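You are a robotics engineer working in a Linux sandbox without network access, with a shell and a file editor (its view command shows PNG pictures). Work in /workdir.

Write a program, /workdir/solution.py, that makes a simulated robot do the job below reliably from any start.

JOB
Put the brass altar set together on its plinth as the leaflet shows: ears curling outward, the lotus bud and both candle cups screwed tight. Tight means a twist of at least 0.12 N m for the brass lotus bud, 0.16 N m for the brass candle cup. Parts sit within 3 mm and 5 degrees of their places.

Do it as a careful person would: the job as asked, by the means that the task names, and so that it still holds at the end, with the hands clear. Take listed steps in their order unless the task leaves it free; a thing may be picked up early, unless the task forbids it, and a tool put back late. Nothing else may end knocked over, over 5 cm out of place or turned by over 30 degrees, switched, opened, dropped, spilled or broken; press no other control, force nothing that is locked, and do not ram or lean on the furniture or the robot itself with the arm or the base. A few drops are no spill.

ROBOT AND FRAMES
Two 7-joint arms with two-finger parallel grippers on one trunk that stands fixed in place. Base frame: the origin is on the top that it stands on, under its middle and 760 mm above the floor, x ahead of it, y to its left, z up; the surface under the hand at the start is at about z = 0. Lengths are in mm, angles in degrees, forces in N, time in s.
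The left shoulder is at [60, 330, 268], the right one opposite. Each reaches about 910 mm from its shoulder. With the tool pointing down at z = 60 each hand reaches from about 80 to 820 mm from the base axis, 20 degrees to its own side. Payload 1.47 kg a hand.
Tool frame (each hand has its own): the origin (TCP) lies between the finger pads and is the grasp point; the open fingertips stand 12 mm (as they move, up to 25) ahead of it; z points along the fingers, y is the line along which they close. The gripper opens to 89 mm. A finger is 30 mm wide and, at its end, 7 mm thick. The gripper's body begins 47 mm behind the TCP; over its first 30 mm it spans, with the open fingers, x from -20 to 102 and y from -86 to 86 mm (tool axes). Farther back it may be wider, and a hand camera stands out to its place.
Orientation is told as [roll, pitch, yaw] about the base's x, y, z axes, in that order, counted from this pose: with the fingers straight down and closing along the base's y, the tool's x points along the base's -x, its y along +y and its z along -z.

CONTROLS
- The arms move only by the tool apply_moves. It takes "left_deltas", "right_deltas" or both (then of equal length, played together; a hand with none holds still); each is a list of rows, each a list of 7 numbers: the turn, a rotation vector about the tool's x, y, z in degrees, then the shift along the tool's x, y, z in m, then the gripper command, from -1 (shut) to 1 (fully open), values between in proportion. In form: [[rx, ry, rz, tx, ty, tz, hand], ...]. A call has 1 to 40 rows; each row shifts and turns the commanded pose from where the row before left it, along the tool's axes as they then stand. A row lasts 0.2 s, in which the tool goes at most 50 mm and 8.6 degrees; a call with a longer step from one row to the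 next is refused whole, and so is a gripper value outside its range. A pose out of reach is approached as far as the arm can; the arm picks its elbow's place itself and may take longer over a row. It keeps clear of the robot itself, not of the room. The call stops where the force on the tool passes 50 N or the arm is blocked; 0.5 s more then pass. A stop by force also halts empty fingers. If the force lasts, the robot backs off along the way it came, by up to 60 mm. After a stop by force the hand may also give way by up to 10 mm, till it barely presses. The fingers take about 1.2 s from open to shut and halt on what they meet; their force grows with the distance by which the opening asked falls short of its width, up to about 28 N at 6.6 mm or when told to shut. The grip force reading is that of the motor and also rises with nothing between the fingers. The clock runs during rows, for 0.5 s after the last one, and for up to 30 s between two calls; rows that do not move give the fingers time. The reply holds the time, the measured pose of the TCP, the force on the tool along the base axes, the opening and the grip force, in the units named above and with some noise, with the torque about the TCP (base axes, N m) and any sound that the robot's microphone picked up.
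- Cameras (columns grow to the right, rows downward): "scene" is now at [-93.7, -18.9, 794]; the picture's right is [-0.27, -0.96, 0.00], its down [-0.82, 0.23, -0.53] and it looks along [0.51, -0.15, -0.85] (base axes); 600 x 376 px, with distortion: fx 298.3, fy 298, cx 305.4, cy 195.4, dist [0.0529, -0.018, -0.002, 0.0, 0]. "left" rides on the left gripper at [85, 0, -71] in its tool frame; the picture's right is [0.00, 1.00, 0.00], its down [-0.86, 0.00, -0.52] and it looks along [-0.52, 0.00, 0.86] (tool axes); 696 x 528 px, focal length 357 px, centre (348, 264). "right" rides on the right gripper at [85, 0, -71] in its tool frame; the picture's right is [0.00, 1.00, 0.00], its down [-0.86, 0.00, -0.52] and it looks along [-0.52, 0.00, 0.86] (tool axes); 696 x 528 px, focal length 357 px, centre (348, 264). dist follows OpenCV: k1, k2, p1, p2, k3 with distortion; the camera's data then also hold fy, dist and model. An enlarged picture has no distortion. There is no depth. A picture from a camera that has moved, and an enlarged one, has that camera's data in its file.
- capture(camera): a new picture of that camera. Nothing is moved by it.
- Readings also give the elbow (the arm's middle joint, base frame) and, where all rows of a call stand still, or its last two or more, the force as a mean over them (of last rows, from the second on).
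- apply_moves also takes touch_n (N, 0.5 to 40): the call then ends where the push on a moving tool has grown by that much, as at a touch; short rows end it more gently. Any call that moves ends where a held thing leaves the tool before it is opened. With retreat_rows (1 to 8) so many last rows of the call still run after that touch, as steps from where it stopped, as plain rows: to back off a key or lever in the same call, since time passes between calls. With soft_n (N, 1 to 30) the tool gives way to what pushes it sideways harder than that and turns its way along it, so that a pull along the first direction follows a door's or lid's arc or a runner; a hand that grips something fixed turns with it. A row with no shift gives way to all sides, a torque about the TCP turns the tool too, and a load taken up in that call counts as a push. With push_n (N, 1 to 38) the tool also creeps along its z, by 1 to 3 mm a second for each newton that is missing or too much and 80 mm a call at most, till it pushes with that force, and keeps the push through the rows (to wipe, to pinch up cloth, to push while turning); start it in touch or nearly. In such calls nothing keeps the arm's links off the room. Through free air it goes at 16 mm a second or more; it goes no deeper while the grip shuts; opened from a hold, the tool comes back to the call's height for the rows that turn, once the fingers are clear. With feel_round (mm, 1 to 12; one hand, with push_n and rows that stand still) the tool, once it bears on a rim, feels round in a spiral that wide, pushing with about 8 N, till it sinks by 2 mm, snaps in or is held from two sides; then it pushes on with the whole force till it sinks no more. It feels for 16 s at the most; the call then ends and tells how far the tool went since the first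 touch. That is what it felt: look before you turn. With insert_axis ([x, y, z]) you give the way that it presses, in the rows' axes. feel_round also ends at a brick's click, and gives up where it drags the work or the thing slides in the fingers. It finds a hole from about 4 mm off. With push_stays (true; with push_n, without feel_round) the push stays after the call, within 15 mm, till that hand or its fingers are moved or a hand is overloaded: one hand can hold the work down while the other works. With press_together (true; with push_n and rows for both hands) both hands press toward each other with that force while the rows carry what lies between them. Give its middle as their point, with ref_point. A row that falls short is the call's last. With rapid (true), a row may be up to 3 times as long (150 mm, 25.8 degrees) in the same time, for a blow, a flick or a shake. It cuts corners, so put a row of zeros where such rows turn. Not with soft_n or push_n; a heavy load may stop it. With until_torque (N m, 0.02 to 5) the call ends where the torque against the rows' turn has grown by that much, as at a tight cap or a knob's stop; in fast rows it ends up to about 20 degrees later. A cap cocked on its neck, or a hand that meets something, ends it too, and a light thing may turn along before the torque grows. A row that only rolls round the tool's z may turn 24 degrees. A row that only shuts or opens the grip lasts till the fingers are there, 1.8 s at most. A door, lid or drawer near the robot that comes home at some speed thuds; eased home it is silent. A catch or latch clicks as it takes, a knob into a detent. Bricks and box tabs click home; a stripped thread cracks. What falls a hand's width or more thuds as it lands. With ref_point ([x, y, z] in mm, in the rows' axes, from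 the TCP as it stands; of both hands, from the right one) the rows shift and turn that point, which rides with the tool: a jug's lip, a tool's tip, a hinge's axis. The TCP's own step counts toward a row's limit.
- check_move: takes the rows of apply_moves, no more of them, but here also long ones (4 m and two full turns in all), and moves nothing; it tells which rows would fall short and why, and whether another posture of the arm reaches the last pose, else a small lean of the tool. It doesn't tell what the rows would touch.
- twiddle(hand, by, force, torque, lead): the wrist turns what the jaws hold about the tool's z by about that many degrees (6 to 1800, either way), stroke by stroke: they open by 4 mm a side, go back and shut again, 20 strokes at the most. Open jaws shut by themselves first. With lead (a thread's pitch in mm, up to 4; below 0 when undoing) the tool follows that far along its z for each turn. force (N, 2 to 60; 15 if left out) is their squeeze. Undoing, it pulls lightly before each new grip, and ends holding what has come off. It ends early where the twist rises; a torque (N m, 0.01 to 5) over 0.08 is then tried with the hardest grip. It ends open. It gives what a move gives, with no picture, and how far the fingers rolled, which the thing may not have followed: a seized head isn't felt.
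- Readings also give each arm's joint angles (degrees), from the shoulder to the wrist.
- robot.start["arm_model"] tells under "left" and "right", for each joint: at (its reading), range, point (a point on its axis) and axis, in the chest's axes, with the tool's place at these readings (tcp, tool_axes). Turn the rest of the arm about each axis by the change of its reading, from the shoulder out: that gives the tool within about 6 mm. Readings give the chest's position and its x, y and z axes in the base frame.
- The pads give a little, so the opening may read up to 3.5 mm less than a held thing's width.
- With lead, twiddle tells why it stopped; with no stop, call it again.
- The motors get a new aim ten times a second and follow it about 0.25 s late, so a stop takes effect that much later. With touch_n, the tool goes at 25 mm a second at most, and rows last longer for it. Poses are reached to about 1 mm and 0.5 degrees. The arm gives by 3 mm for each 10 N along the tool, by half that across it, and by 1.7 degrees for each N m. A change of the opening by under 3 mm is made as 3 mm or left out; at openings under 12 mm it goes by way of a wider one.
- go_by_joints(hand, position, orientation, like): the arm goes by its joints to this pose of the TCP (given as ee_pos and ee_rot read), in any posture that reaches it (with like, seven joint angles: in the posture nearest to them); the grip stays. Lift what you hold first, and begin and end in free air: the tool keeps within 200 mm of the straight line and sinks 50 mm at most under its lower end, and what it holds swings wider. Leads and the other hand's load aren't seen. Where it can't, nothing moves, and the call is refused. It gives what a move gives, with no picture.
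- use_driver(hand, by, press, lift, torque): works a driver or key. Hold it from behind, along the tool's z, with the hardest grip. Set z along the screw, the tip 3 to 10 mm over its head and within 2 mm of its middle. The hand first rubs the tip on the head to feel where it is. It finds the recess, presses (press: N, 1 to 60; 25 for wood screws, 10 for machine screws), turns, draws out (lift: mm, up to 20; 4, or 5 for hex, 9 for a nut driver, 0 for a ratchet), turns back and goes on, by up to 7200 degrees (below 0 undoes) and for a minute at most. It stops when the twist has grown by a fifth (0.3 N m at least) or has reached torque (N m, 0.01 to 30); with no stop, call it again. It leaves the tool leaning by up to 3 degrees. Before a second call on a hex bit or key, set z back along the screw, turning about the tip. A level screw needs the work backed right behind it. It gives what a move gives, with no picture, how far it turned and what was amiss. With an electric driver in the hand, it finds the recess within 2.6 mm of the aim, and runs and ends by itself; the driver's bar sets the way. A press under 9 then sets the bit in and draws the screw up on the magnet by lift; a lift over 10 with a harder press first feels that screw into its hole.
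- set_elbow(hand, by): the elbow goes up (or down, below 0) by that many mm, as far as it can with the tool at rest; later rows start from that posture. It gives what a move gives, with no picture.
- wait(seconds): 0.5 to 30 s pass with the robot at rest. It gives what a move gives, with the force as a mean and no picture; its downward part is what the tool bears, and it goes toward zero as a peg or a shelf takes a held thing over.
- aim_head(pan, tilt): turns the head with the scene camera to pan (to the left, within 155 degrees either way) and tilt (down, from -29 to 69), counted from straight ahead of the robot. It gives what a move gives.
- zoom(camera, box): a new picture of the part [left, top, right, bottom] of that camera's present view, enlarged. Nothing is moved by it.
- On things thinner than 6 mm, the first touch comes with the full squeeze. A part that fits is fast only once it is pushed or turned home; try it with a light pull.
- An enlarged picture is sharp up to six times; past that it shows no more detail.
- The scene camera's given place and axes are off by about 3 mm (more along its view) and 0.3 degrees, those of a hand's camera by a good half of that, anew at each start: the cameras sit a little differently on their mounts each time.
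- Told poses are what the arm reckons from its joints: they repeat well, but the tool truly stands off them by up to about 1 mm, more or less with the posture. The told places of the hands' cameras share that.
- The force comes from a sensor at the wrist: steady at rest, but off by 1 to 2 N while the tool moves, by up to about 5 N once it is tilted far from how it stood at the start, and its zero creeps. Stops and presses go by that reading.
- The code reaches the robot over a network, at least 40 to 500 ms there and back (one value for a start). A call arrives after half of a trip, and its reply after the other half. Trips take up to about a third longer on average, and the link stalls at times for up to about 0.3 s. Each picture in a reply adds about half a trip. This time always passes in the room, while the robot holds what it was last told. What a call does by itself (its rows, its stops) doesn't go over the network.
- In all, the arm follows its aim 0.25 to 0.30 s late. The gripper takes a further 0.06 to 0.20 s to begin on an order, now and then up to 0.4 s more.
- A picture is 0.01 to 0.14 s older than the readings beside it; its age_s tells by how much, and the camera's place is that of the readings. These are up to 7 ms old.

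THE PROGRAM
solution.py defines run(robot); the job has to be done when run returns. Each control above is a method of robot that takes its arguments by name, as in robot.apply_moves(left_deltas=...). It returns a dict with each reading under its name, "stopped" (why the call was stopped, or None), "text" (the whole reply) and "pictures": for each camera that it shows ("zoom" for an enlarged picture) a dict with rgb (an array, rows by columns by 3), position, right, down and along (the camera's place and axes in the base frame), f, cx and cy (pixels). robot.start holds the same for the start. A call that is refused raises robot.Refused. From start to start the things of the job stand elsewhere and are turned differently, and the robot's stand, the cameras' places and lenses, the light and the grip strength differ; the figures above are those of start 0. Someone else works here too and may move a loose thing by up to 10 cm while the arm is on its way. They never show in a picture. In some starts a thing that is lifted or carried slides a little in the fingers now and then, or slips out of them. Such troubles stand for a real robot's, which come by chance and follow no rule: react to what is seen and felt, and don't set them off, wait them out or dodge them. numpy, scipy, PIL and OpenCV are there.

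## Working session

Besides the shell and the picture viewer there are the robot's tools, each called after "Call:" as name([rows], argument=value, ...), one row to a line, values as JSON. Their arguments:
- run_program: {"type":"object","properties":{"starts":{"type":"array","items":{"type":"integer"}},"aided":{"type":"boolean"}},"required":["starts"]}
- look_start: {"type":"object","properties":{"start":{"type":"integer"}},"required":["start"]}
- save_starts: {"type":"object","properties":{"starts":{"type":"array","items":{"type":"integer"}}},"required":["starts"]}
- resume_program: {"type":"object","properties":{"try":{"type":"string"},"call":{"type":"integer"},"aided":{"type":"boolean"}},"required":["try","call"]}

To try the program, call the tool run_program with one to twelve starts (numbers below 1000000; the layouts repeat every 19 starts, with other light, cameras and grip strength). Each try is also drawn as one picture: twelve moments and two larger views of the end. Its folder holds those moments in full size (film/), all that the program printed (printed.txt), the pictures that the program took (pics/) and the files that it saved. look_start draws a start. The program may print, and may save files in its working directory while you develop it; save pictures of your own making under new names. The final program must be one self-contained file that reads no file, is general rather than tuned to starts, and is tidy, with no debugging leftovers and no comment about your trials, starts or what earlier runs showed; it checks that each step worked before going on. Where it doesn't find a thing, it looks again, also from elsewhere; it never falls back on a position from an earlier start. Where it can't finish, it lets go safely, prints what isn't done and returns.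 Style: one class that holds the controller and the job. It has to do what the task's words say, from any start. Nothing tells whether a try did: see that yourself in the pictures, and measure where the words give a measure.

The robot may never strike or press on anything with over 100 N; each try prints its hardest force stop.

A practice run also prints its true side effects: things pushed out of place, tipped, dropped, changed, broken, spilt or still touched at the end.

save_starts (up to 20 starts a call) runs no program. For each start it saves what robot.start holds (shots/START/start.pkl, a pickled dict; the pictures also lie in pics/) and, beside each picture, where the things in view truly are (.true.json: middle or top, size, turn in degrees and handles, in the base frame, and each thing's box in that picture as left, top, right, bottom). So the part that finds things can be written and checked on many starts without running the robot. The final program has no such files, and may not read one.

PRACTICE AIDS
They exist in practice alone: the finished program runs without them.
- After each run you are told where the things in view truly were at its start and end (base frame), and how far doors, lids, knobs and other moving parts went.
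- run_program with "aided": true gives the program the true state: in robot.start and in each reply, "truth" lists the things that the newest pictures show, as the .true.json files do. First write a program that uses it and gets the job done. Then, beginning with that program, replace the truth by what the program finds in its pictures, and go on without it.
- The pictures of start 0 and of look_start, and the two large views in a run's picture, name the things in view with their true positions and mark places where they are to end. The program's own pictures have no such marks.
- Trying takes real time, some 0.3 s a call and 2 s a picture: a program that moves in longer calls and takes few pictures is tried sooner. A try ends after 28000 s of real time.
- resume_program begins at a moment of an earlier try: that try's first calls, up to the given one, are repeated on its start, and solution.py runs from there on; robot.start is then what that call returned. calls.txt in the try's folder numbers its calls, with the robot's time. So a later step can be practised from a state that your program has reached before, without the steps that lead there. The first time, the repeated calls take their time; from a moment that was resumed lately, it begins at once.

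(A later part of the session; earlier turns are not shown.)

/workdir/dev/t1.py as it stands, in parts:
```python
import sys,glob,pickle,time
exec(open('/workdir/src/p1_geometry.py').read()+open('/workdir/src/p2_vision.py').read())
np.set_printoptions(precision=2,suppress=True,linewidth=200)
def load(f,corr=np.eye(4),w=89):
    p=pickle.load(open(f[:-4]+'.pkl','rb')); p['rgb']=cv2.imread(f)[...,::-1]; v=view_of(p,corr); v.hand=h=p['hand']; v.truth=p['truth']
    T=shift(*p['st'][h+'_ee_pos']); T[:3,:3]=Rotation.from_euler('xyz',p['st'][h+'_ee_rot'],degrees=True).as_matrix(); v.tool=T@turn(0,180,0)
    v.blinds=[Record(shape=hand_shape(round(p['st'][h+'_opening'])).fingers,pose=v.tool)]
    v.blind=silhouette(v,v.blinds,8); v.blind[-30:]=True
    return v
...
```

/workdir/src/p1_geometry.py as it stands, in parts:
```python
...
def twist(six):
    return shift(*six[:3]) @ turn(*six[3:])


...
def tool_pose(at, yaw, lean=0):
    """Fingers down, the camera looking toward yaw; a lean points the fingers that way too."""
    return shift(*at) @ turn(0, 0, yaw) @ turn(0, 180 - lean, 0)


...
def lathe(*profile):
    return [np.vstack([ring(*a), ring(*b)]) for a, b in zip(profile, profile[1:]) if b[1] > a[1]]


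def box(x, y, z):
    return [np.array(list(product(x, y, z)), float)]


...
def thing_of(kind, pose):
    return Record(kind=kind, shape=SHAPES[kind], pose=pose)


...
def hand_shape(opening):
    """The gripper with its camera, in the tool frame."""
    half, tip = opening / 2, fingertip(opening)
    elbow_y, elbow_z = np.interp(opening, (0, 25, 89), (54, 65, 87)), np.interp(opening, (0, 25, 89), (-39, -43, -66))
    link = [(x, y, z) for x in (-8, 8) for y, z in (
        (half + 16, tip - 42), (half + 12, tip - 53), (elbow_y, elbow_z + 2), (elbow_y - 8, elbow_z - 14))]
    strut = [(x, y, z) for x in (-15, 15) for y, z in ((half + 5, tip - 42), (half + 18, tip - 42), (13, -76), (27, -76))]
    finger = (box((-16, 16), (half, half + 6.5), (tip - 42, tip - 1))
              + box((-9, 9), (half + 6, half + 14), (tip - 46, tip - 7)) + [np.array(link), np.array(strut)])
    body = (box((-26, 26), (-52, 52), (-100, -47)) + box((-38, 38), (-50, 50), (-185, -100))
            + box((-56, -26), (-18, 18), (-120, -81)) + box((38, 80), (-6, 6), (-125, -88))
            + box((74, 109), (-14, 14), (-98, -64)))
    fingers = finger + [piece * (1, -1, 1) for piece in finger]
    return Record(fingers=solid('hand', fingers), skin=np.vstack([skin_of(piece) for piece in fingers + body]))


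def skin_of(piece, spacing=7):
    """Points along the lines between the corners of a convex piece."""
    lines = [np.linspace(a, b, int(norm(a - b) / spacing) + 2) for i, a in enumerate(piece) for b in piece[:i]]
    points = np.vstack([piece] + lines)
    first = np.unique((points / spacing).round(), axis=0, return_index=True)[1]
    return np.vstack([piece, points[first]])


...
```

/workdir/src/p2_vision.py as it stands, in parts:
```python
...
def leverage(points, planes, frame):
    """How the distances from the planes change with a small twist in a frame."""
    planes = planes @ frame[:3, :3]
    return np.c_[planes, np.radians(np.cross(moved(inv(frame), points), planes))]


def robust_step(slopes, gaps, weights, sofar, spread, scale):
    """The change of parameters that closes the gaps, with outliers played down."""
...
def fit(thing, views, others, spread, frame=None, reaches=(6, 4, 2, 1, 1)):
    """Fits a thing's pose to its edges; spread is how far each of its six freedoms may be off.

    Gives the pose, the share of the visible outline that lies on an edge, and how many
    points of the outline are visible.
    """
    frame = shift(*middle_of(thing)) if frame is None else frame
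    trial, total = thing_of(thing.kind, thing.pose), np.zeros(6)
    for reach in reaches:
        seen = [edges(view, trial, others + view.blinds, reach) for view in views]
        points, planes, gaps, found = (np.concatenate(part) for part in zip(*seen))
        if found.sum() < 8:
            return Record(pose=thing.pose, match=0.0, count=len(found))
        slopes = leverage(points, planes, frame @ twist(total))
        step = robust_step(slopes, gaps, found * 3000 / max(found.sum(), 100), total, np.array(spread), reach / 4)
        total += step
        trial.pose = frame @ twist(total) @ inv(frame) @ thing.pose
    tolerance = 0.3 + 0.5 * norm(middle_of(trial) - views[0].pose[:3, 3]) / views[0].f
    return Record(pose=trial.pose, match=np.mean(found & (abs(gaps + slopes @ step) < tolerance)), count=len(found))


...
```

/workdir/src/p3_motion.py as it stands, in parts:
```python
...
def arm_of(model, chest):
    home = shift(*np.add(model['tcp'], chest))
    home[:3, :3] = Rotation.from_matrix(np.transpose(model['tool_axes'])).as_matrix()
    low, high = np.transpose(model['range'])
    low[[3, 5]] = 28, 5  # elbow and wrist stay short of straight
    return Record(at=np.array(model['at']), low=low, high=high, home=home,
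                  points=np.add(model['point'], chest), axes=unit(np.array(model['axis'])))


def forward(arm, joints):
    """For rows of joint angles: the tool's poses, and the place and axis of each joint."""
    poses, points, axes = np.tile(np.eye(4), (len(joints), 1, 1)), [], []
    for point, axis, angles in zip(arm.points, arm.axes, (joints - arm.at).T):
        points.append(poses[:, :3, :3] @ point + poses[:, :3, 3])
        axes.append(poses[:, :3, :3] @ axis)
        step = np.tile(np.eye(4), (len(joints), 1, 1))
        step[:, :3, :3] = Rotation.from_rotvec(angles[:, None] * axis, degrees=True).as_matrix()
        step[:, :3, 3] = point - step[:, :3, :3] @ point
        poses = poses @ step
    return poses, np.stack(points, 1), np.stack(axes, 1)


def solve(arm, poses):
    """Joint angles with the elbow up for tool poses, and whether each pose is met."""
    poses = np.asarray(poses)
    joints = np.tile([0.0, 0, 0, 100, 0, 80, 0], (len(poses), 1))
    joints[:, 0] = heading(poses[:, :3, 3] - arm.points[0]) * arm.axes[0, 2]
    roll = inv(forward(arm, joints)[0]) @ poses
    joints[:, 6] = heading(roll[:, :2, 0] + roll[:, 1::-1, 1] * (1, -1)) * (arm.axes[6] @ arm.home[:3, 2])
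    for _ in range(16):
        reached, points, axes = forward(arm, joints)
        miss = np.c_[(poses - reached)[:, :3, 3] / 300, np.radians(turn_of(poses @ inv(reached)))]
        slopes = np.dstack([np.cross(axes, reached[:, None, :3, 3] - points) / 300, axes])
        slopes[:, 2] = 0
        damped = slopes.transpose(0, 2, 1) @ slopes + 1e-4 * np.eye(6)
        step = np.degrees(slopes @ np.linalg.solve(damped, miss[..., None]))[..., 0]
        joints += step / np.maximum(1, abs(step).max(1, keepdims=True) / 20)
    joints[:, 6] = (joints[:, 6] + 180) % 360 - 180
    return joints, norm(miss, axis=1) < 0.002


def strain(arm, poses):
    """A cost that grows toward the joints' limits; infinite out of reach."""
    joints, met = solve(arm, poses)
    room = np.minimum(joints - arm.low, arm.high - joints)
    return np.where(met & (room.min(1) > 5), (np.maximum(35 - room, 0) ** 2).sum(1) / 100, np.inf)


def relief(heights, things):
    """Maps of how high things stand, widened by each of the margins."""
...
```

```bash
cd /workdir; sed -i 's/    return poses, np.stack(points, 1), np.stack(axes, 1)/    return poses @ arm.home, np.stack(points, 1), np.stack(axes, 1)/' src/p3_motion.py
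python3 - <<'E'
import sys; sys.path.insert(0,'/workdir/dev')
from t1 import *
exec(open('/workdir/src/p3_motion.py').read())
s=pickle.load(open('/workdir/shots/0/start.pkl','rb'))
for h in ('left','right'):
    a=arm_of(s['arm_model'][h],s['chest position'])
    P=[tool_pose((400,-100,30),y,l) for y in range(0,360,30) for l in (-65,-45,0,40)]
    t=time.time(); q,m=solve(a,P); print(time.time()-t); print(np.c_[q,m,strain(a,P)].round()[::5]); print(strain(a,P).reshape(12,4).T.round())
a=arm_of(s['arm_model']['right'],s['chest position'])
for z in (25,50,105,200,330):
    rr=np.arange(80,800,10); c=strain(a,[tool_pose((60+r,-330,z),180) for r in rr]); print(z,rr[np.isfinite(c)][[0,-1]])
E
```

```text
0.008059501647949219
[[  35.   97.    0.    5.   41.  130. -134.    0.   inf]
 [  36.   45.    0.   92.   43.   72. -138.    1.    0.]
 [  52.   31.    0.  110.   -0.   39.  -68.    1.    0.]
 [  60.   61.    0.   59.  -19.   96.  -26.    1.    0.]
 [  60.   28.    0.  133. -143.   49.  168.    1.    8.]
 [  62.   29.    0.  121.  -84.   39.  135.    1.    0.]
 [  52.   31.    0.  110.   -0.   39.   82.    1.    0.]
 [  40.   32.    0.  114.   62.   46.   51.    1.    0.]
 [  54.   79.    0.   31.   -5.  131.  174.    0.   inf]
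 [  46.   70.    0.   42.   12.  110. -164.    0.   inf]]
[[inf  0.  1.  4. inf  8.  2.  0.  0. inf inf inf]
 [ 1.  0.  0.  1. 15.  4.  0.  0.  0.  4. inf inf]
 [ 0.  0.  0.  0.  0.  0.  0.  0.  0.  0. inf  3.]
 [ 0.  0.  0.  0. inf  4.  0.  0.  0.  2. inf  6.]]
0.007592678070068359
[[  21.   57.    0.   78.   20.  108. -164.    1.    6.]
 [  33.   42.    0.   93.    2.   89. -178.    1.   inf]
 [  34.   11.    0.  141.   -0.   27.  154.    1.    4.]
 [  22.   12.    0.  145.   83.   37.   37.    1.    0.]
 [  62.   26.    0.  138.  -80.   67.  162.    1.    5.]
 [  43.   10.    0.  150. -117.   33.  154.    1.    3.]
 [  34.   11.    0.  141.   -0.   27.    4.    1.    2.]
 [  41.   36.    0.  103.  -12.   80.  -13.    1.    0.]
 [   7.   34.    0.  123.   59.   76. -158.    1.    3.]
 [  18.   31.    0.  114.   33.   72. -154.    1.    2.]]
[[ 6. inf  7.  3.  3.  5. inf inf inf  6.  3.  3.]
 [ 6. inf  8.  3.  1.  1.  3. inf  5.  1.  1.  2.]
 [ 2. inf  4.  2.  2.  2.  2.  2.  2.  2.  2.  2.]
 [ 2. inf  3.  0.  0.  0.  0.  0.  0.  0.  0.  0.]]
25 [240 720]
50 [240 720]
105 [220 710]
200 [ 80 690]
330 [ 80 640]
```

```bash
cd /workdir; python3 - <<'E'
import re,glob
import numpy as np
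last=None
for f in sorted(glob.glob('runs/0*_start0/printed.txt')):
    for l in open(f):
        m=re.match(r'\[(\w*)\] t=(\S+) (\w) p=(\[.*?\]) r=(\[.*?\]).*q=(\[.*?\])',l)
        if m:
            q=np.array(eval(m[6]))
            if last is None or abs(q-last)[:6].max()>8: print(f[5:8],m[1],m[3],np.round(eval(m[4])),np.round(eval(m[5])),q); last=q
E
```

```text
005 go l [400. 200. 399.] [-0. -0.  0.] [ -10  -23   24  109    9   92 -168]
005 jump l [219.  34. 327.] [  0. -31. -40.] [  71  -51    0  152  -19   54 -142]
005 jump r [ 393. -435.  260.] [ 0. -0. 50.] [-18 -25   0 135   0  69 112]
005 go r [ 394. -435.  112.] [ 0.  0. 50.] [-18 -12   1 151   0  41 112]
005 dz r [ 394. -435.  252.] [ 0. -0. 50.] [-19 -24   1 136   0  68 112]
005 go r [ 487. -193.  249.] [-0.  0. 50.] [ -7  -5  24 118   2  66 146]
005 go r [ 488. -191.  154.] [-0. -0. 50.] [ -6   2  25 128  -1  50 149]
005 dz r [ 487. -191.  244.] [-0. -0. 50.] [ -5  -5  22 120   2  65 146]
005 go r [ 322. -274.  249.] [-0. -0. 50.] [ -4 -44  13 149   9  74 133]
005 go r [ 322. -275.   25.] [ 0.  0. 50.] [ -7 -11  22 169  11  22 135]
005 dz r [ 321. -275.  245.] [ 0.  0. 50.] [ -5 -43  13 149   9  74 132]
005 go r [ 487. -192.  251.] [ 0.  0. 50.] [ -8  -5  25 118   2  66 146]
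005 go r [ 487. -191.  178.] [-0. -0. 50.] [ -7  -1  25 126   0  54 148]
005 dz r [ 488. -194.  251.] [-0. -0. 50.] [ -6  -6  23 119   2  66 146]
005 go r [ 572. -504.  224.] [  1. -39. 132.] [-28  62   9  24  10 129  30]
005 go r [ 561. -499.   50.] [  0. -40. 135.] [-28  58   5  60  10  99  20]
005 go r [ 547. -485.   28.] [  0. -40. 135.] [-27  55   5  70  10  93  19]
005 dz r [ 547. -486.  107.] [  0. -40. 135.] [-28  49   5  67  11 102  21]
005 go r [ 460. -419.  101.] [ -0.  43. 135.] [ -16   -6    8  154 -100   24  131]
005 go r [ 460. -421.   49.] [  0.  43. 135.] [ -15    5    9  151 -114   29  146]
005 go r [ 436. -397.   78.] [ -0.  43. 135.] [ -14   -6   10  158 -103   27  139]
005 dz r [ 435. -396.  179.] [ -0.  43. 135.] [ -9 -28   6 162 -66  27  98]
005 go r [ 470. -430.  129.] [-0. -0. 50.] [-10  -1  -4 136   0  45 116]
006 go r [ 469. -429.   47.] [ 0.  0. 50.] [-10  10  -4 139   1  31 116]
006 dz r [ 470. -429.  218.] [ 0.  0. 50.] [-10  -8  -4 128  -1  61 117]
006 go r [ 488. -192.  214.] [ 0.  0. 50.] [  4  -3  14 122   1  60 147]
007 turn0 r [ 490. -191.  181.] [ 0. -0. 13.] [-79 -46  82 122  49  74 148]
007 turn8 r [ 490. -191.  181.] [  0.  -0. -22.] [-84 -65  77 120  63  88 175]
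007 push15 r [ 489. -192.  181.] [  1.  -0. -22.] [-87 -76  72 120  70  97 172]
008 jump l [ 99. 620. 400.] [  0.  -0. -90.] [-79 -33  -2 119  -1  95   9]
008 unwind r [ 490. -191.  182.] [  -0.    0. -151.] [  9  -1   9 126   1  55 -12]
008 dz r [ 500. -190.  269.] [ -0.   3. 165.] [  9  -5   9 116   0  66  33]
008 go r [ 223. -115.  260.] [ -0.  -0. 136.] [ 20 -47  25 146  18  79  77]
008 go r [ 223. -116.  101.] [  0.  -0. 136.] [ 21 -34  36 165  27  46  76]
008 dz r [ 223. -116.  161.] [ -0.  -0. 136.] [ 21 -43  31 160  24  60  76]
008 go r [ 400. -109.  160.] [  0.  -0. 137.] [  3  -8  30 137   5  51  72]
008 dz r [ 400. -109.  247.] [ -0.   0. 137.] [  3 -15  27 128   7  66  70]
008 go r [ 512. -355.  249.] [  0.  -0. 137.] [-10  -4   7 118   1  66  39]
008 go r [ 511. -354.   30.] [  0.   0. 137.] [ -9  17   6 133  -4  31  42]
008 dz r [ 510. -355.  250.] [  0.  -0. 137.] [ -9  -4   6 118   0  66  40]
008 go r [ 400. -109.  250.] [  0.  -0. 137.] [  6 -14  25 127   7  66  70]
008 go r [ 400. -109.  156.] [ -0.   0. 137.] [  6  -8  27 137   5  49  72]
008 dz r [ 399. -110.  261.] [ -0.   0. 137.] [  6 -15  25 126   7  68  70]
008 go r [ 420. -269.  259.] [  0. -25. 116.] [ -6 -12   2 126  22  81  54]
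008 go r [ 419. -270.   58.] [  0. -25. 116.] [ -4   7   3 140  29  49  41]
008 dz r [ 413. -258.  152.] [ -0. -25. 116.] [ -4  -6   3 138  26  63  48]
009 go r [ 481. -380.  199.] [ -0. -25. 116.] [-12   6  -5 115  19  78  40]
010 go r [ 601. -340.  199.] [ -0. -25. 116.] [-9 26 -1 87 21 83 48]
010 go r [ 600. -341.  200.] [  0.  -0. 170.] [ -4  15   3 103  -1  62  10]
010 go r [ 599. -339.  201.] [   0.   65. -175.] [-54  19  52 152  -2 -47 -16]
010 go r [ 592. -312.  106.] [   0.   65. -175.] [-39  42  42 148   3 -65 -30]
010 go r [ 591. -310.   35.] [   0.   65. -175.] [-34  58  35 141  -2 -73 -33]
010 go r [ 564. -313.   79.] [   0.   65. -175.] [-38  47  38 150  -1 -72 -30]
010 dz r [ 564. -314.  178.] [   0.   65. -175.] [-49  20  51 158   3 -55 -18]
010 go r [ 610. -310.  130.] [ -0.   0. 137.] [ 54  39 -63 104  39  62  20]
010 go r [ 608. -307.   36.] [  0.  -0. 137.] [ 49  47 -54 106  48  54  15]
010 dz r [ 608. -305.  236.] [  0.  -0. 137.] [ 57  32 -70  95  32  76  24]
010 go r [ 400. -110.  233.] [  0.   0. 137.] [ 133   39 -114  127   36   75   46]
010 grip r [ 400. -110.  185.] [  0.   0. -29.] [ 152   18 -122  134   19   57 -133]
010 run r [ 399. -110.  185.] [ 0. -0. 30.] [ 119   66 -109  129   60   89  136]
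010 grip r [ 399. -111.  184.] [  0.   0. -44.] [ 154   17 -124  134   18   57 -117]
010 run r [ 399. -110.  184.] [ 0.  0. 16.] [ 119   67 -109  129   61   89  150]
010 grip r [ 399. -110.  183.] [  0.   0. -44.] [ 152   18 -122  134   18   57 -118]
010 run r [ 399. -110.  183.] [ 0. -0. 32.] [ 119   66 -109  129   60   88  134]
010 grip r [ 399. -110.  183.] [  0.   0. -44.] [ 153   17 -123  134   18   57 -118]
010 run r [ 399. -110.  183.] [ 0.  0. 16.] [ 119   67 -109  129   61   89  150]
010 grip r [ 399. -110.  181.] [  0.   0. -44.] [ 152   18 -122  134   19   56 -118]
010 run r [ 400. -110.  181.] [ 0.  0. 16.] [ 119   67 -108  129   61   89  150]
010 grip r [ 400. -110.  180.] [  0.   0. -43.] [ 154   16 -124  135   17   56 -117]
010 run r [ 399. -110.  179.] [ 0.  0. 16.] [ 119   66 -108  130   61   88  150]
010 grip r [ 400. -110.  178.] [  0.   0. -44.] [ 154   17 -124  135   17   55 -117]
010 turn12 r [ 401. -109.  178.] [  0.   0. -80.] [ 144   21 -115  134   23   57  -85]
011 elbow r [ 400. -110.  168.] [  -0.    0. -116.] [ 159   13 -128  136   14   53  -42]
011 dz r [ 399. -110.  268.] [  -0.    0. -116.] [ 153   24 -129  124   20   72  -48]
011 jump r [ 401. -109.  280.] [ -0.   0. 137.] [ 32 -14   1 123   0  71  76]
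011 go r [ 399. -111.  181.] [  0.  -0. 137.] [ 31  -9   1 135   0  54  76]
011 grip r [ 399. -110.  181.] [-0.  0.  3.] [  45   -9  -12  135   -2   54 -148]
011 run r [ 400. -110.  181.] [ 0.  0. 63.] [ 23  -9   9 135   2  54 149]
011 grip r [ 400. -111.  181.] [-0.  0.  1.] [  46   -9  -13  135   -3   54 -146]
011 run r [ 400. -111.  180.] [ 0.  0. 61.] [ 24  -9   8 135   2  55 150]
011 grip r [ 400. -111.  180.] [ -0.  -0. -99.] [ 36  -9  -3 135  -1  54 -48]
014 grip r [230.  57.  60.] [  0.   0. -60.] [ 52   8  14 139  -4  33 -51]
```

```bash
cd /workdir; python3 - <<'E'
import re
p='src/p3_motion.py'; s=open(p).read()
s=s.replace("""    low[[3, 5]] = 28, 5  # elbow and wrist stay short of straight
""","""    low[3] = 28  # the elbow is straight about here
    low[6], high[6] = low[6] + 10, high[6] - 10  # the roll depends on where the arm puts its elbow
""")
s=s.replace("        slopes[:, 2] = 0\n","")
s=s.replace("""    room = np.minimum(joints - arm.low, arm.high - joints)
    return np.where(met & (room.min(1) > 5), (np.maximum(35 - room, 0) ** 2).sum(1) / 100, np.inf)
""","""    room = np.minimum(joints - arm.low, arm.high - joints)
    straight_wrist = np.clip(30 - joints[:, 5], 0, 30) * norm(np.asarray(poses)[:, :2, 2], axis=1) / 2
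    cost = (np.maximum(30 - room, 0) ** 2).sum(1) / 60 + straight_wrist
    return np.where(met & (room.min(1) > 4), cost, np.inf)
""")
s=s.replace("A cost that grows toward the joints' limits; infinite out of reach.","A cost that grows toward the joints' limits and a straight wrist; infinite out of reach.")
open(p,'w').write(s)
p='src/p1_geometry.py'; s=open(p).read()
s=s.replace("""            + box((74, 109), (-14, 14), (-98, -64)))""","""            + box((74, 112), (-14, 14), (-98, -60)) + lathe((46, -295), (46, -185)))""")
s=s.replace("""def skin_of(piece, spacing=7):
    \"\"\"Points along the lines between the corners of a convex piece.\"\"\"
    lines = [np.linspace(a, b, int(norm(a - b) / spacing) + 2) for i, a in enumerate(piece) for b in piece[:i]]
""","""def skin_of(piece):
    \"\"\"Points along the lines between the corners of a convex piece.\"\"\"
    spacing = max(7, np.ptp(piece, axis=0).min() / 4)
    lines = [np.linspace(a, b, int(norm(a - b) / spacing) + 2) for i, a in enumerate(piece) for b in piece[:i]]
""")
open(p,'w').write(s)
p='src/p2_vision.py'; s=open(p).read()
s=s.replace("""    trial, total = thing_of(thing.kind, thing.pose), np.zeros(6)
""","""    trial, total = thing_of(thing.kind, thing.pose), np.zeros(7)
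    spread = np.r_[spread, 0.1]  # the seventh freedom swells the outline, as blur and glare do
""")
s=s.replace("""        slopes = leverage(points, planes, frame @ twist(total))
        step = robust_step(slopes, gaps, found * 3000 / max(found.sum(), 100), total, np.array(spread), reach / 4)
        total += step
        trial.pose = frame @ twist(total) @ inv(frame) @ thing.pose
""","""        slopes = np.c_[leverage(points, planes, frame @ twist(total[:6])), np.ones(len(gaps))]
        step = robust_step(slopes, gaps + total[6], found * 3000 / max(found.sum(), 100), total, spread, reach / 4)
        total += step
        trial.pose = frame @ twist(total[:6]) @ inv(frame) @ thing.pose
""")
s=s.replace("""    return Record(pose=trial.pose, match=np.mean(found & (abs(gaps + slopes @ step) < tolerance)), count=len(found))
""","""    close = abs(gaps + slopes[:, :6] @ step[:6]) < tolerance
    return Record(pose=trial.pose, match=np.mean(found & close), count=len(found), swell=total[6])
""")
s=s.replace("return Record(pose=thing.pose, match=0.0, count=len(found))","return Record(pose=thing.pose, match=0.0, count=len(found), swell=0)")
open(p,'w').write(s)
E
python3 - <<'E'
import sys; sys.path.insert(0,'/workdir/dev')
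from t1 import *
exec(open('/workdir/src/p3_motion.py').read())
s=pickle.load(open('/workdir/shots/0/start.pkl','rb'))
t=time.time();print(len(hand_shape(40).skin),time.time()-t)
print({k:(v if k!='rgb' else v.shape) for k,v in s['pictures']['right'].items()})
for h in ('right',):
    a=arm_of(s['arm_model'][h],s['chest position'])
    P=[tool_pose((400,-100,30),y,l) for y in range(0,360,30) for l in (-65,-45,0,25)]
    t=time.time(); q,m=solve(a,P); print(time.time()-t); print(np.c_[q,m,strain(a,P)].round()[::4]); print(strain(a,P).reshape(12,4).T.round())
for z in (25,50,105,200,330):
    rr=np.arange(80,800,10); c=strain(a,[tool_pose((60+r,-330,z),180) for r in rr]); print(z,rr[np.isfinite(c)][[0,-1]])
print(solve(a,[tool_pose((60+r,-330,25),180) for r in range(100,300,20)]))
E
cat dev/t4.py | head -40
```

```text
1382 0.059906005859375
{'position': array([ 323.5, -410.9,  408.4]), 'right': array([0.01, 1.  , 0.  ]), 'down': array([ 0.86, -0.  ,  0.52]), 'along': array([ 0.52, -0.  , -0.86]), 'f': 357.3, 'cx': 348.0, 'cy': 264.0, 'age_s': 0.023, 'rgb': (528, 696, 3)}
0.009807586669921875
[[  24.   57.   -3.   78.   22.  109. -166.    1.   inf]
 [  33.   63.   -0.   65.    3.  117. -178.    1.   inf]
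 [  42.   59.    3.   73.  -17.  112.  168.    1.   inf]
 [  49.   49.    6.   93.  -36.   98.  161.    1.   11.]
 [  50.   38.   11.  116.  -57.   85.  160.    1.   10.]
 [  40.   28.   23.  137.  -86.   76.  163.    1.   inf]
 [   3.   27.   49.  156. -126.   77.  162.    1.   inf]
 [  14.   58.   21.  157.    4.  -98.  -17.    1.   inf]
 [ 114.  -84. -124.  164.  -10.  -40.  -98.    1.   16.]
 [  34.   27.  -27.  143.   95.   75. -164.    1.   inf]
 [  19.   35.  -13.  122.   64.   82. -160.    1.   11.]
 [  18.   46.   -7.   99.   41.   94. -160.    1.   10.]]
[[inf inf inf 11. 10. inf inf inf 16. inf 11. 10.]
 [inf inf inf  9.  4.  3.  4. 14.  2.  3.  4.  7.]
 [ 2. inf  6.  0.  0.  0.  0.  0.  0.  0.  0.  0.]
 [ 3. inf  4.  1.  0.  0.  0.  0.  0.  0.  0.  0.]]
25 [240 720]
50 [230 720]
105 [210 710]
200 [ 80 690]
330 [ 80 640]
(array([[  0.15, -89.87,   0.02, 200.6 ,   0.02,  70.05,   0.14],
       [  0.11, -87.33,   0.02, 200.28,   0.02,  67.49,   0.11],
       [  0.08, -66.81,  -0.03, 196.63,  -0.04,  50.17,   0.1 ],
       [  0.07, -46.26,  -0.02, 191.38,  -0.03,  34.87,   0.1 ],
       [  0.06, -34.93,  -0.02, 187.03,  -0.03,  27.89,   0.09],
       [  0.06, -27.09,  -0.01, 182.97,  -0.03,  24.12,   0.08],
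       [  0.05, -21.05,  -0.01, 179.03,  -0.03,  22.02,   0.08],
       [  0.05, -16.08,  -0.01, 175.15,  -0.03,  20.92,   0.07],
       [  0.05, -11.79,  -0.01, 171.3 ,  -0.02,  20.49,   0.07],
       [  0.05,  -7.97,  -0.01, 167.45,  -0.02,  20.52,   0.07]]), array([False, False,  True,  True,  True,  True,  True,  True,  True,  True]))
import t1
from t1 import *
for d in sys.argv[1:]:
    V=survey(d); T=pickle.load(open(d+'/truth.pkl','rb'))
    for t in T:
        if any(k in t['name'] for k in('cup','bud','yellow')):
            out=[]
            for v in V:
                u=project(v,np.array(t['centre'],float)); tt=table_tone([w for w in V if w.hand==v.hand])
                if inside(v,u,12) and not v.blind[int(u[1]),int(u[0])]:
                    sl=np.s_[int(u[1])-12:int(u[1])+12,int(u[0])-12:int(u[0])+12]; m=v.materials['brass'][sl]; r,y,b=tones(v.rgb[sl]); tb=np.median(tones(v.rgb[v.materials['table']])[2])
                    out.append(f"{m.sum()}:"+(f"{np.median(r[m])-tt[0]:.2f},{np.median(y[m])-tt[1]:.2f},{np.median(b[m])-tb:.1f}" if m.any() else ''))
            print(d[-2:],t['name'][-4:],t['centre'][:2],*out)
```

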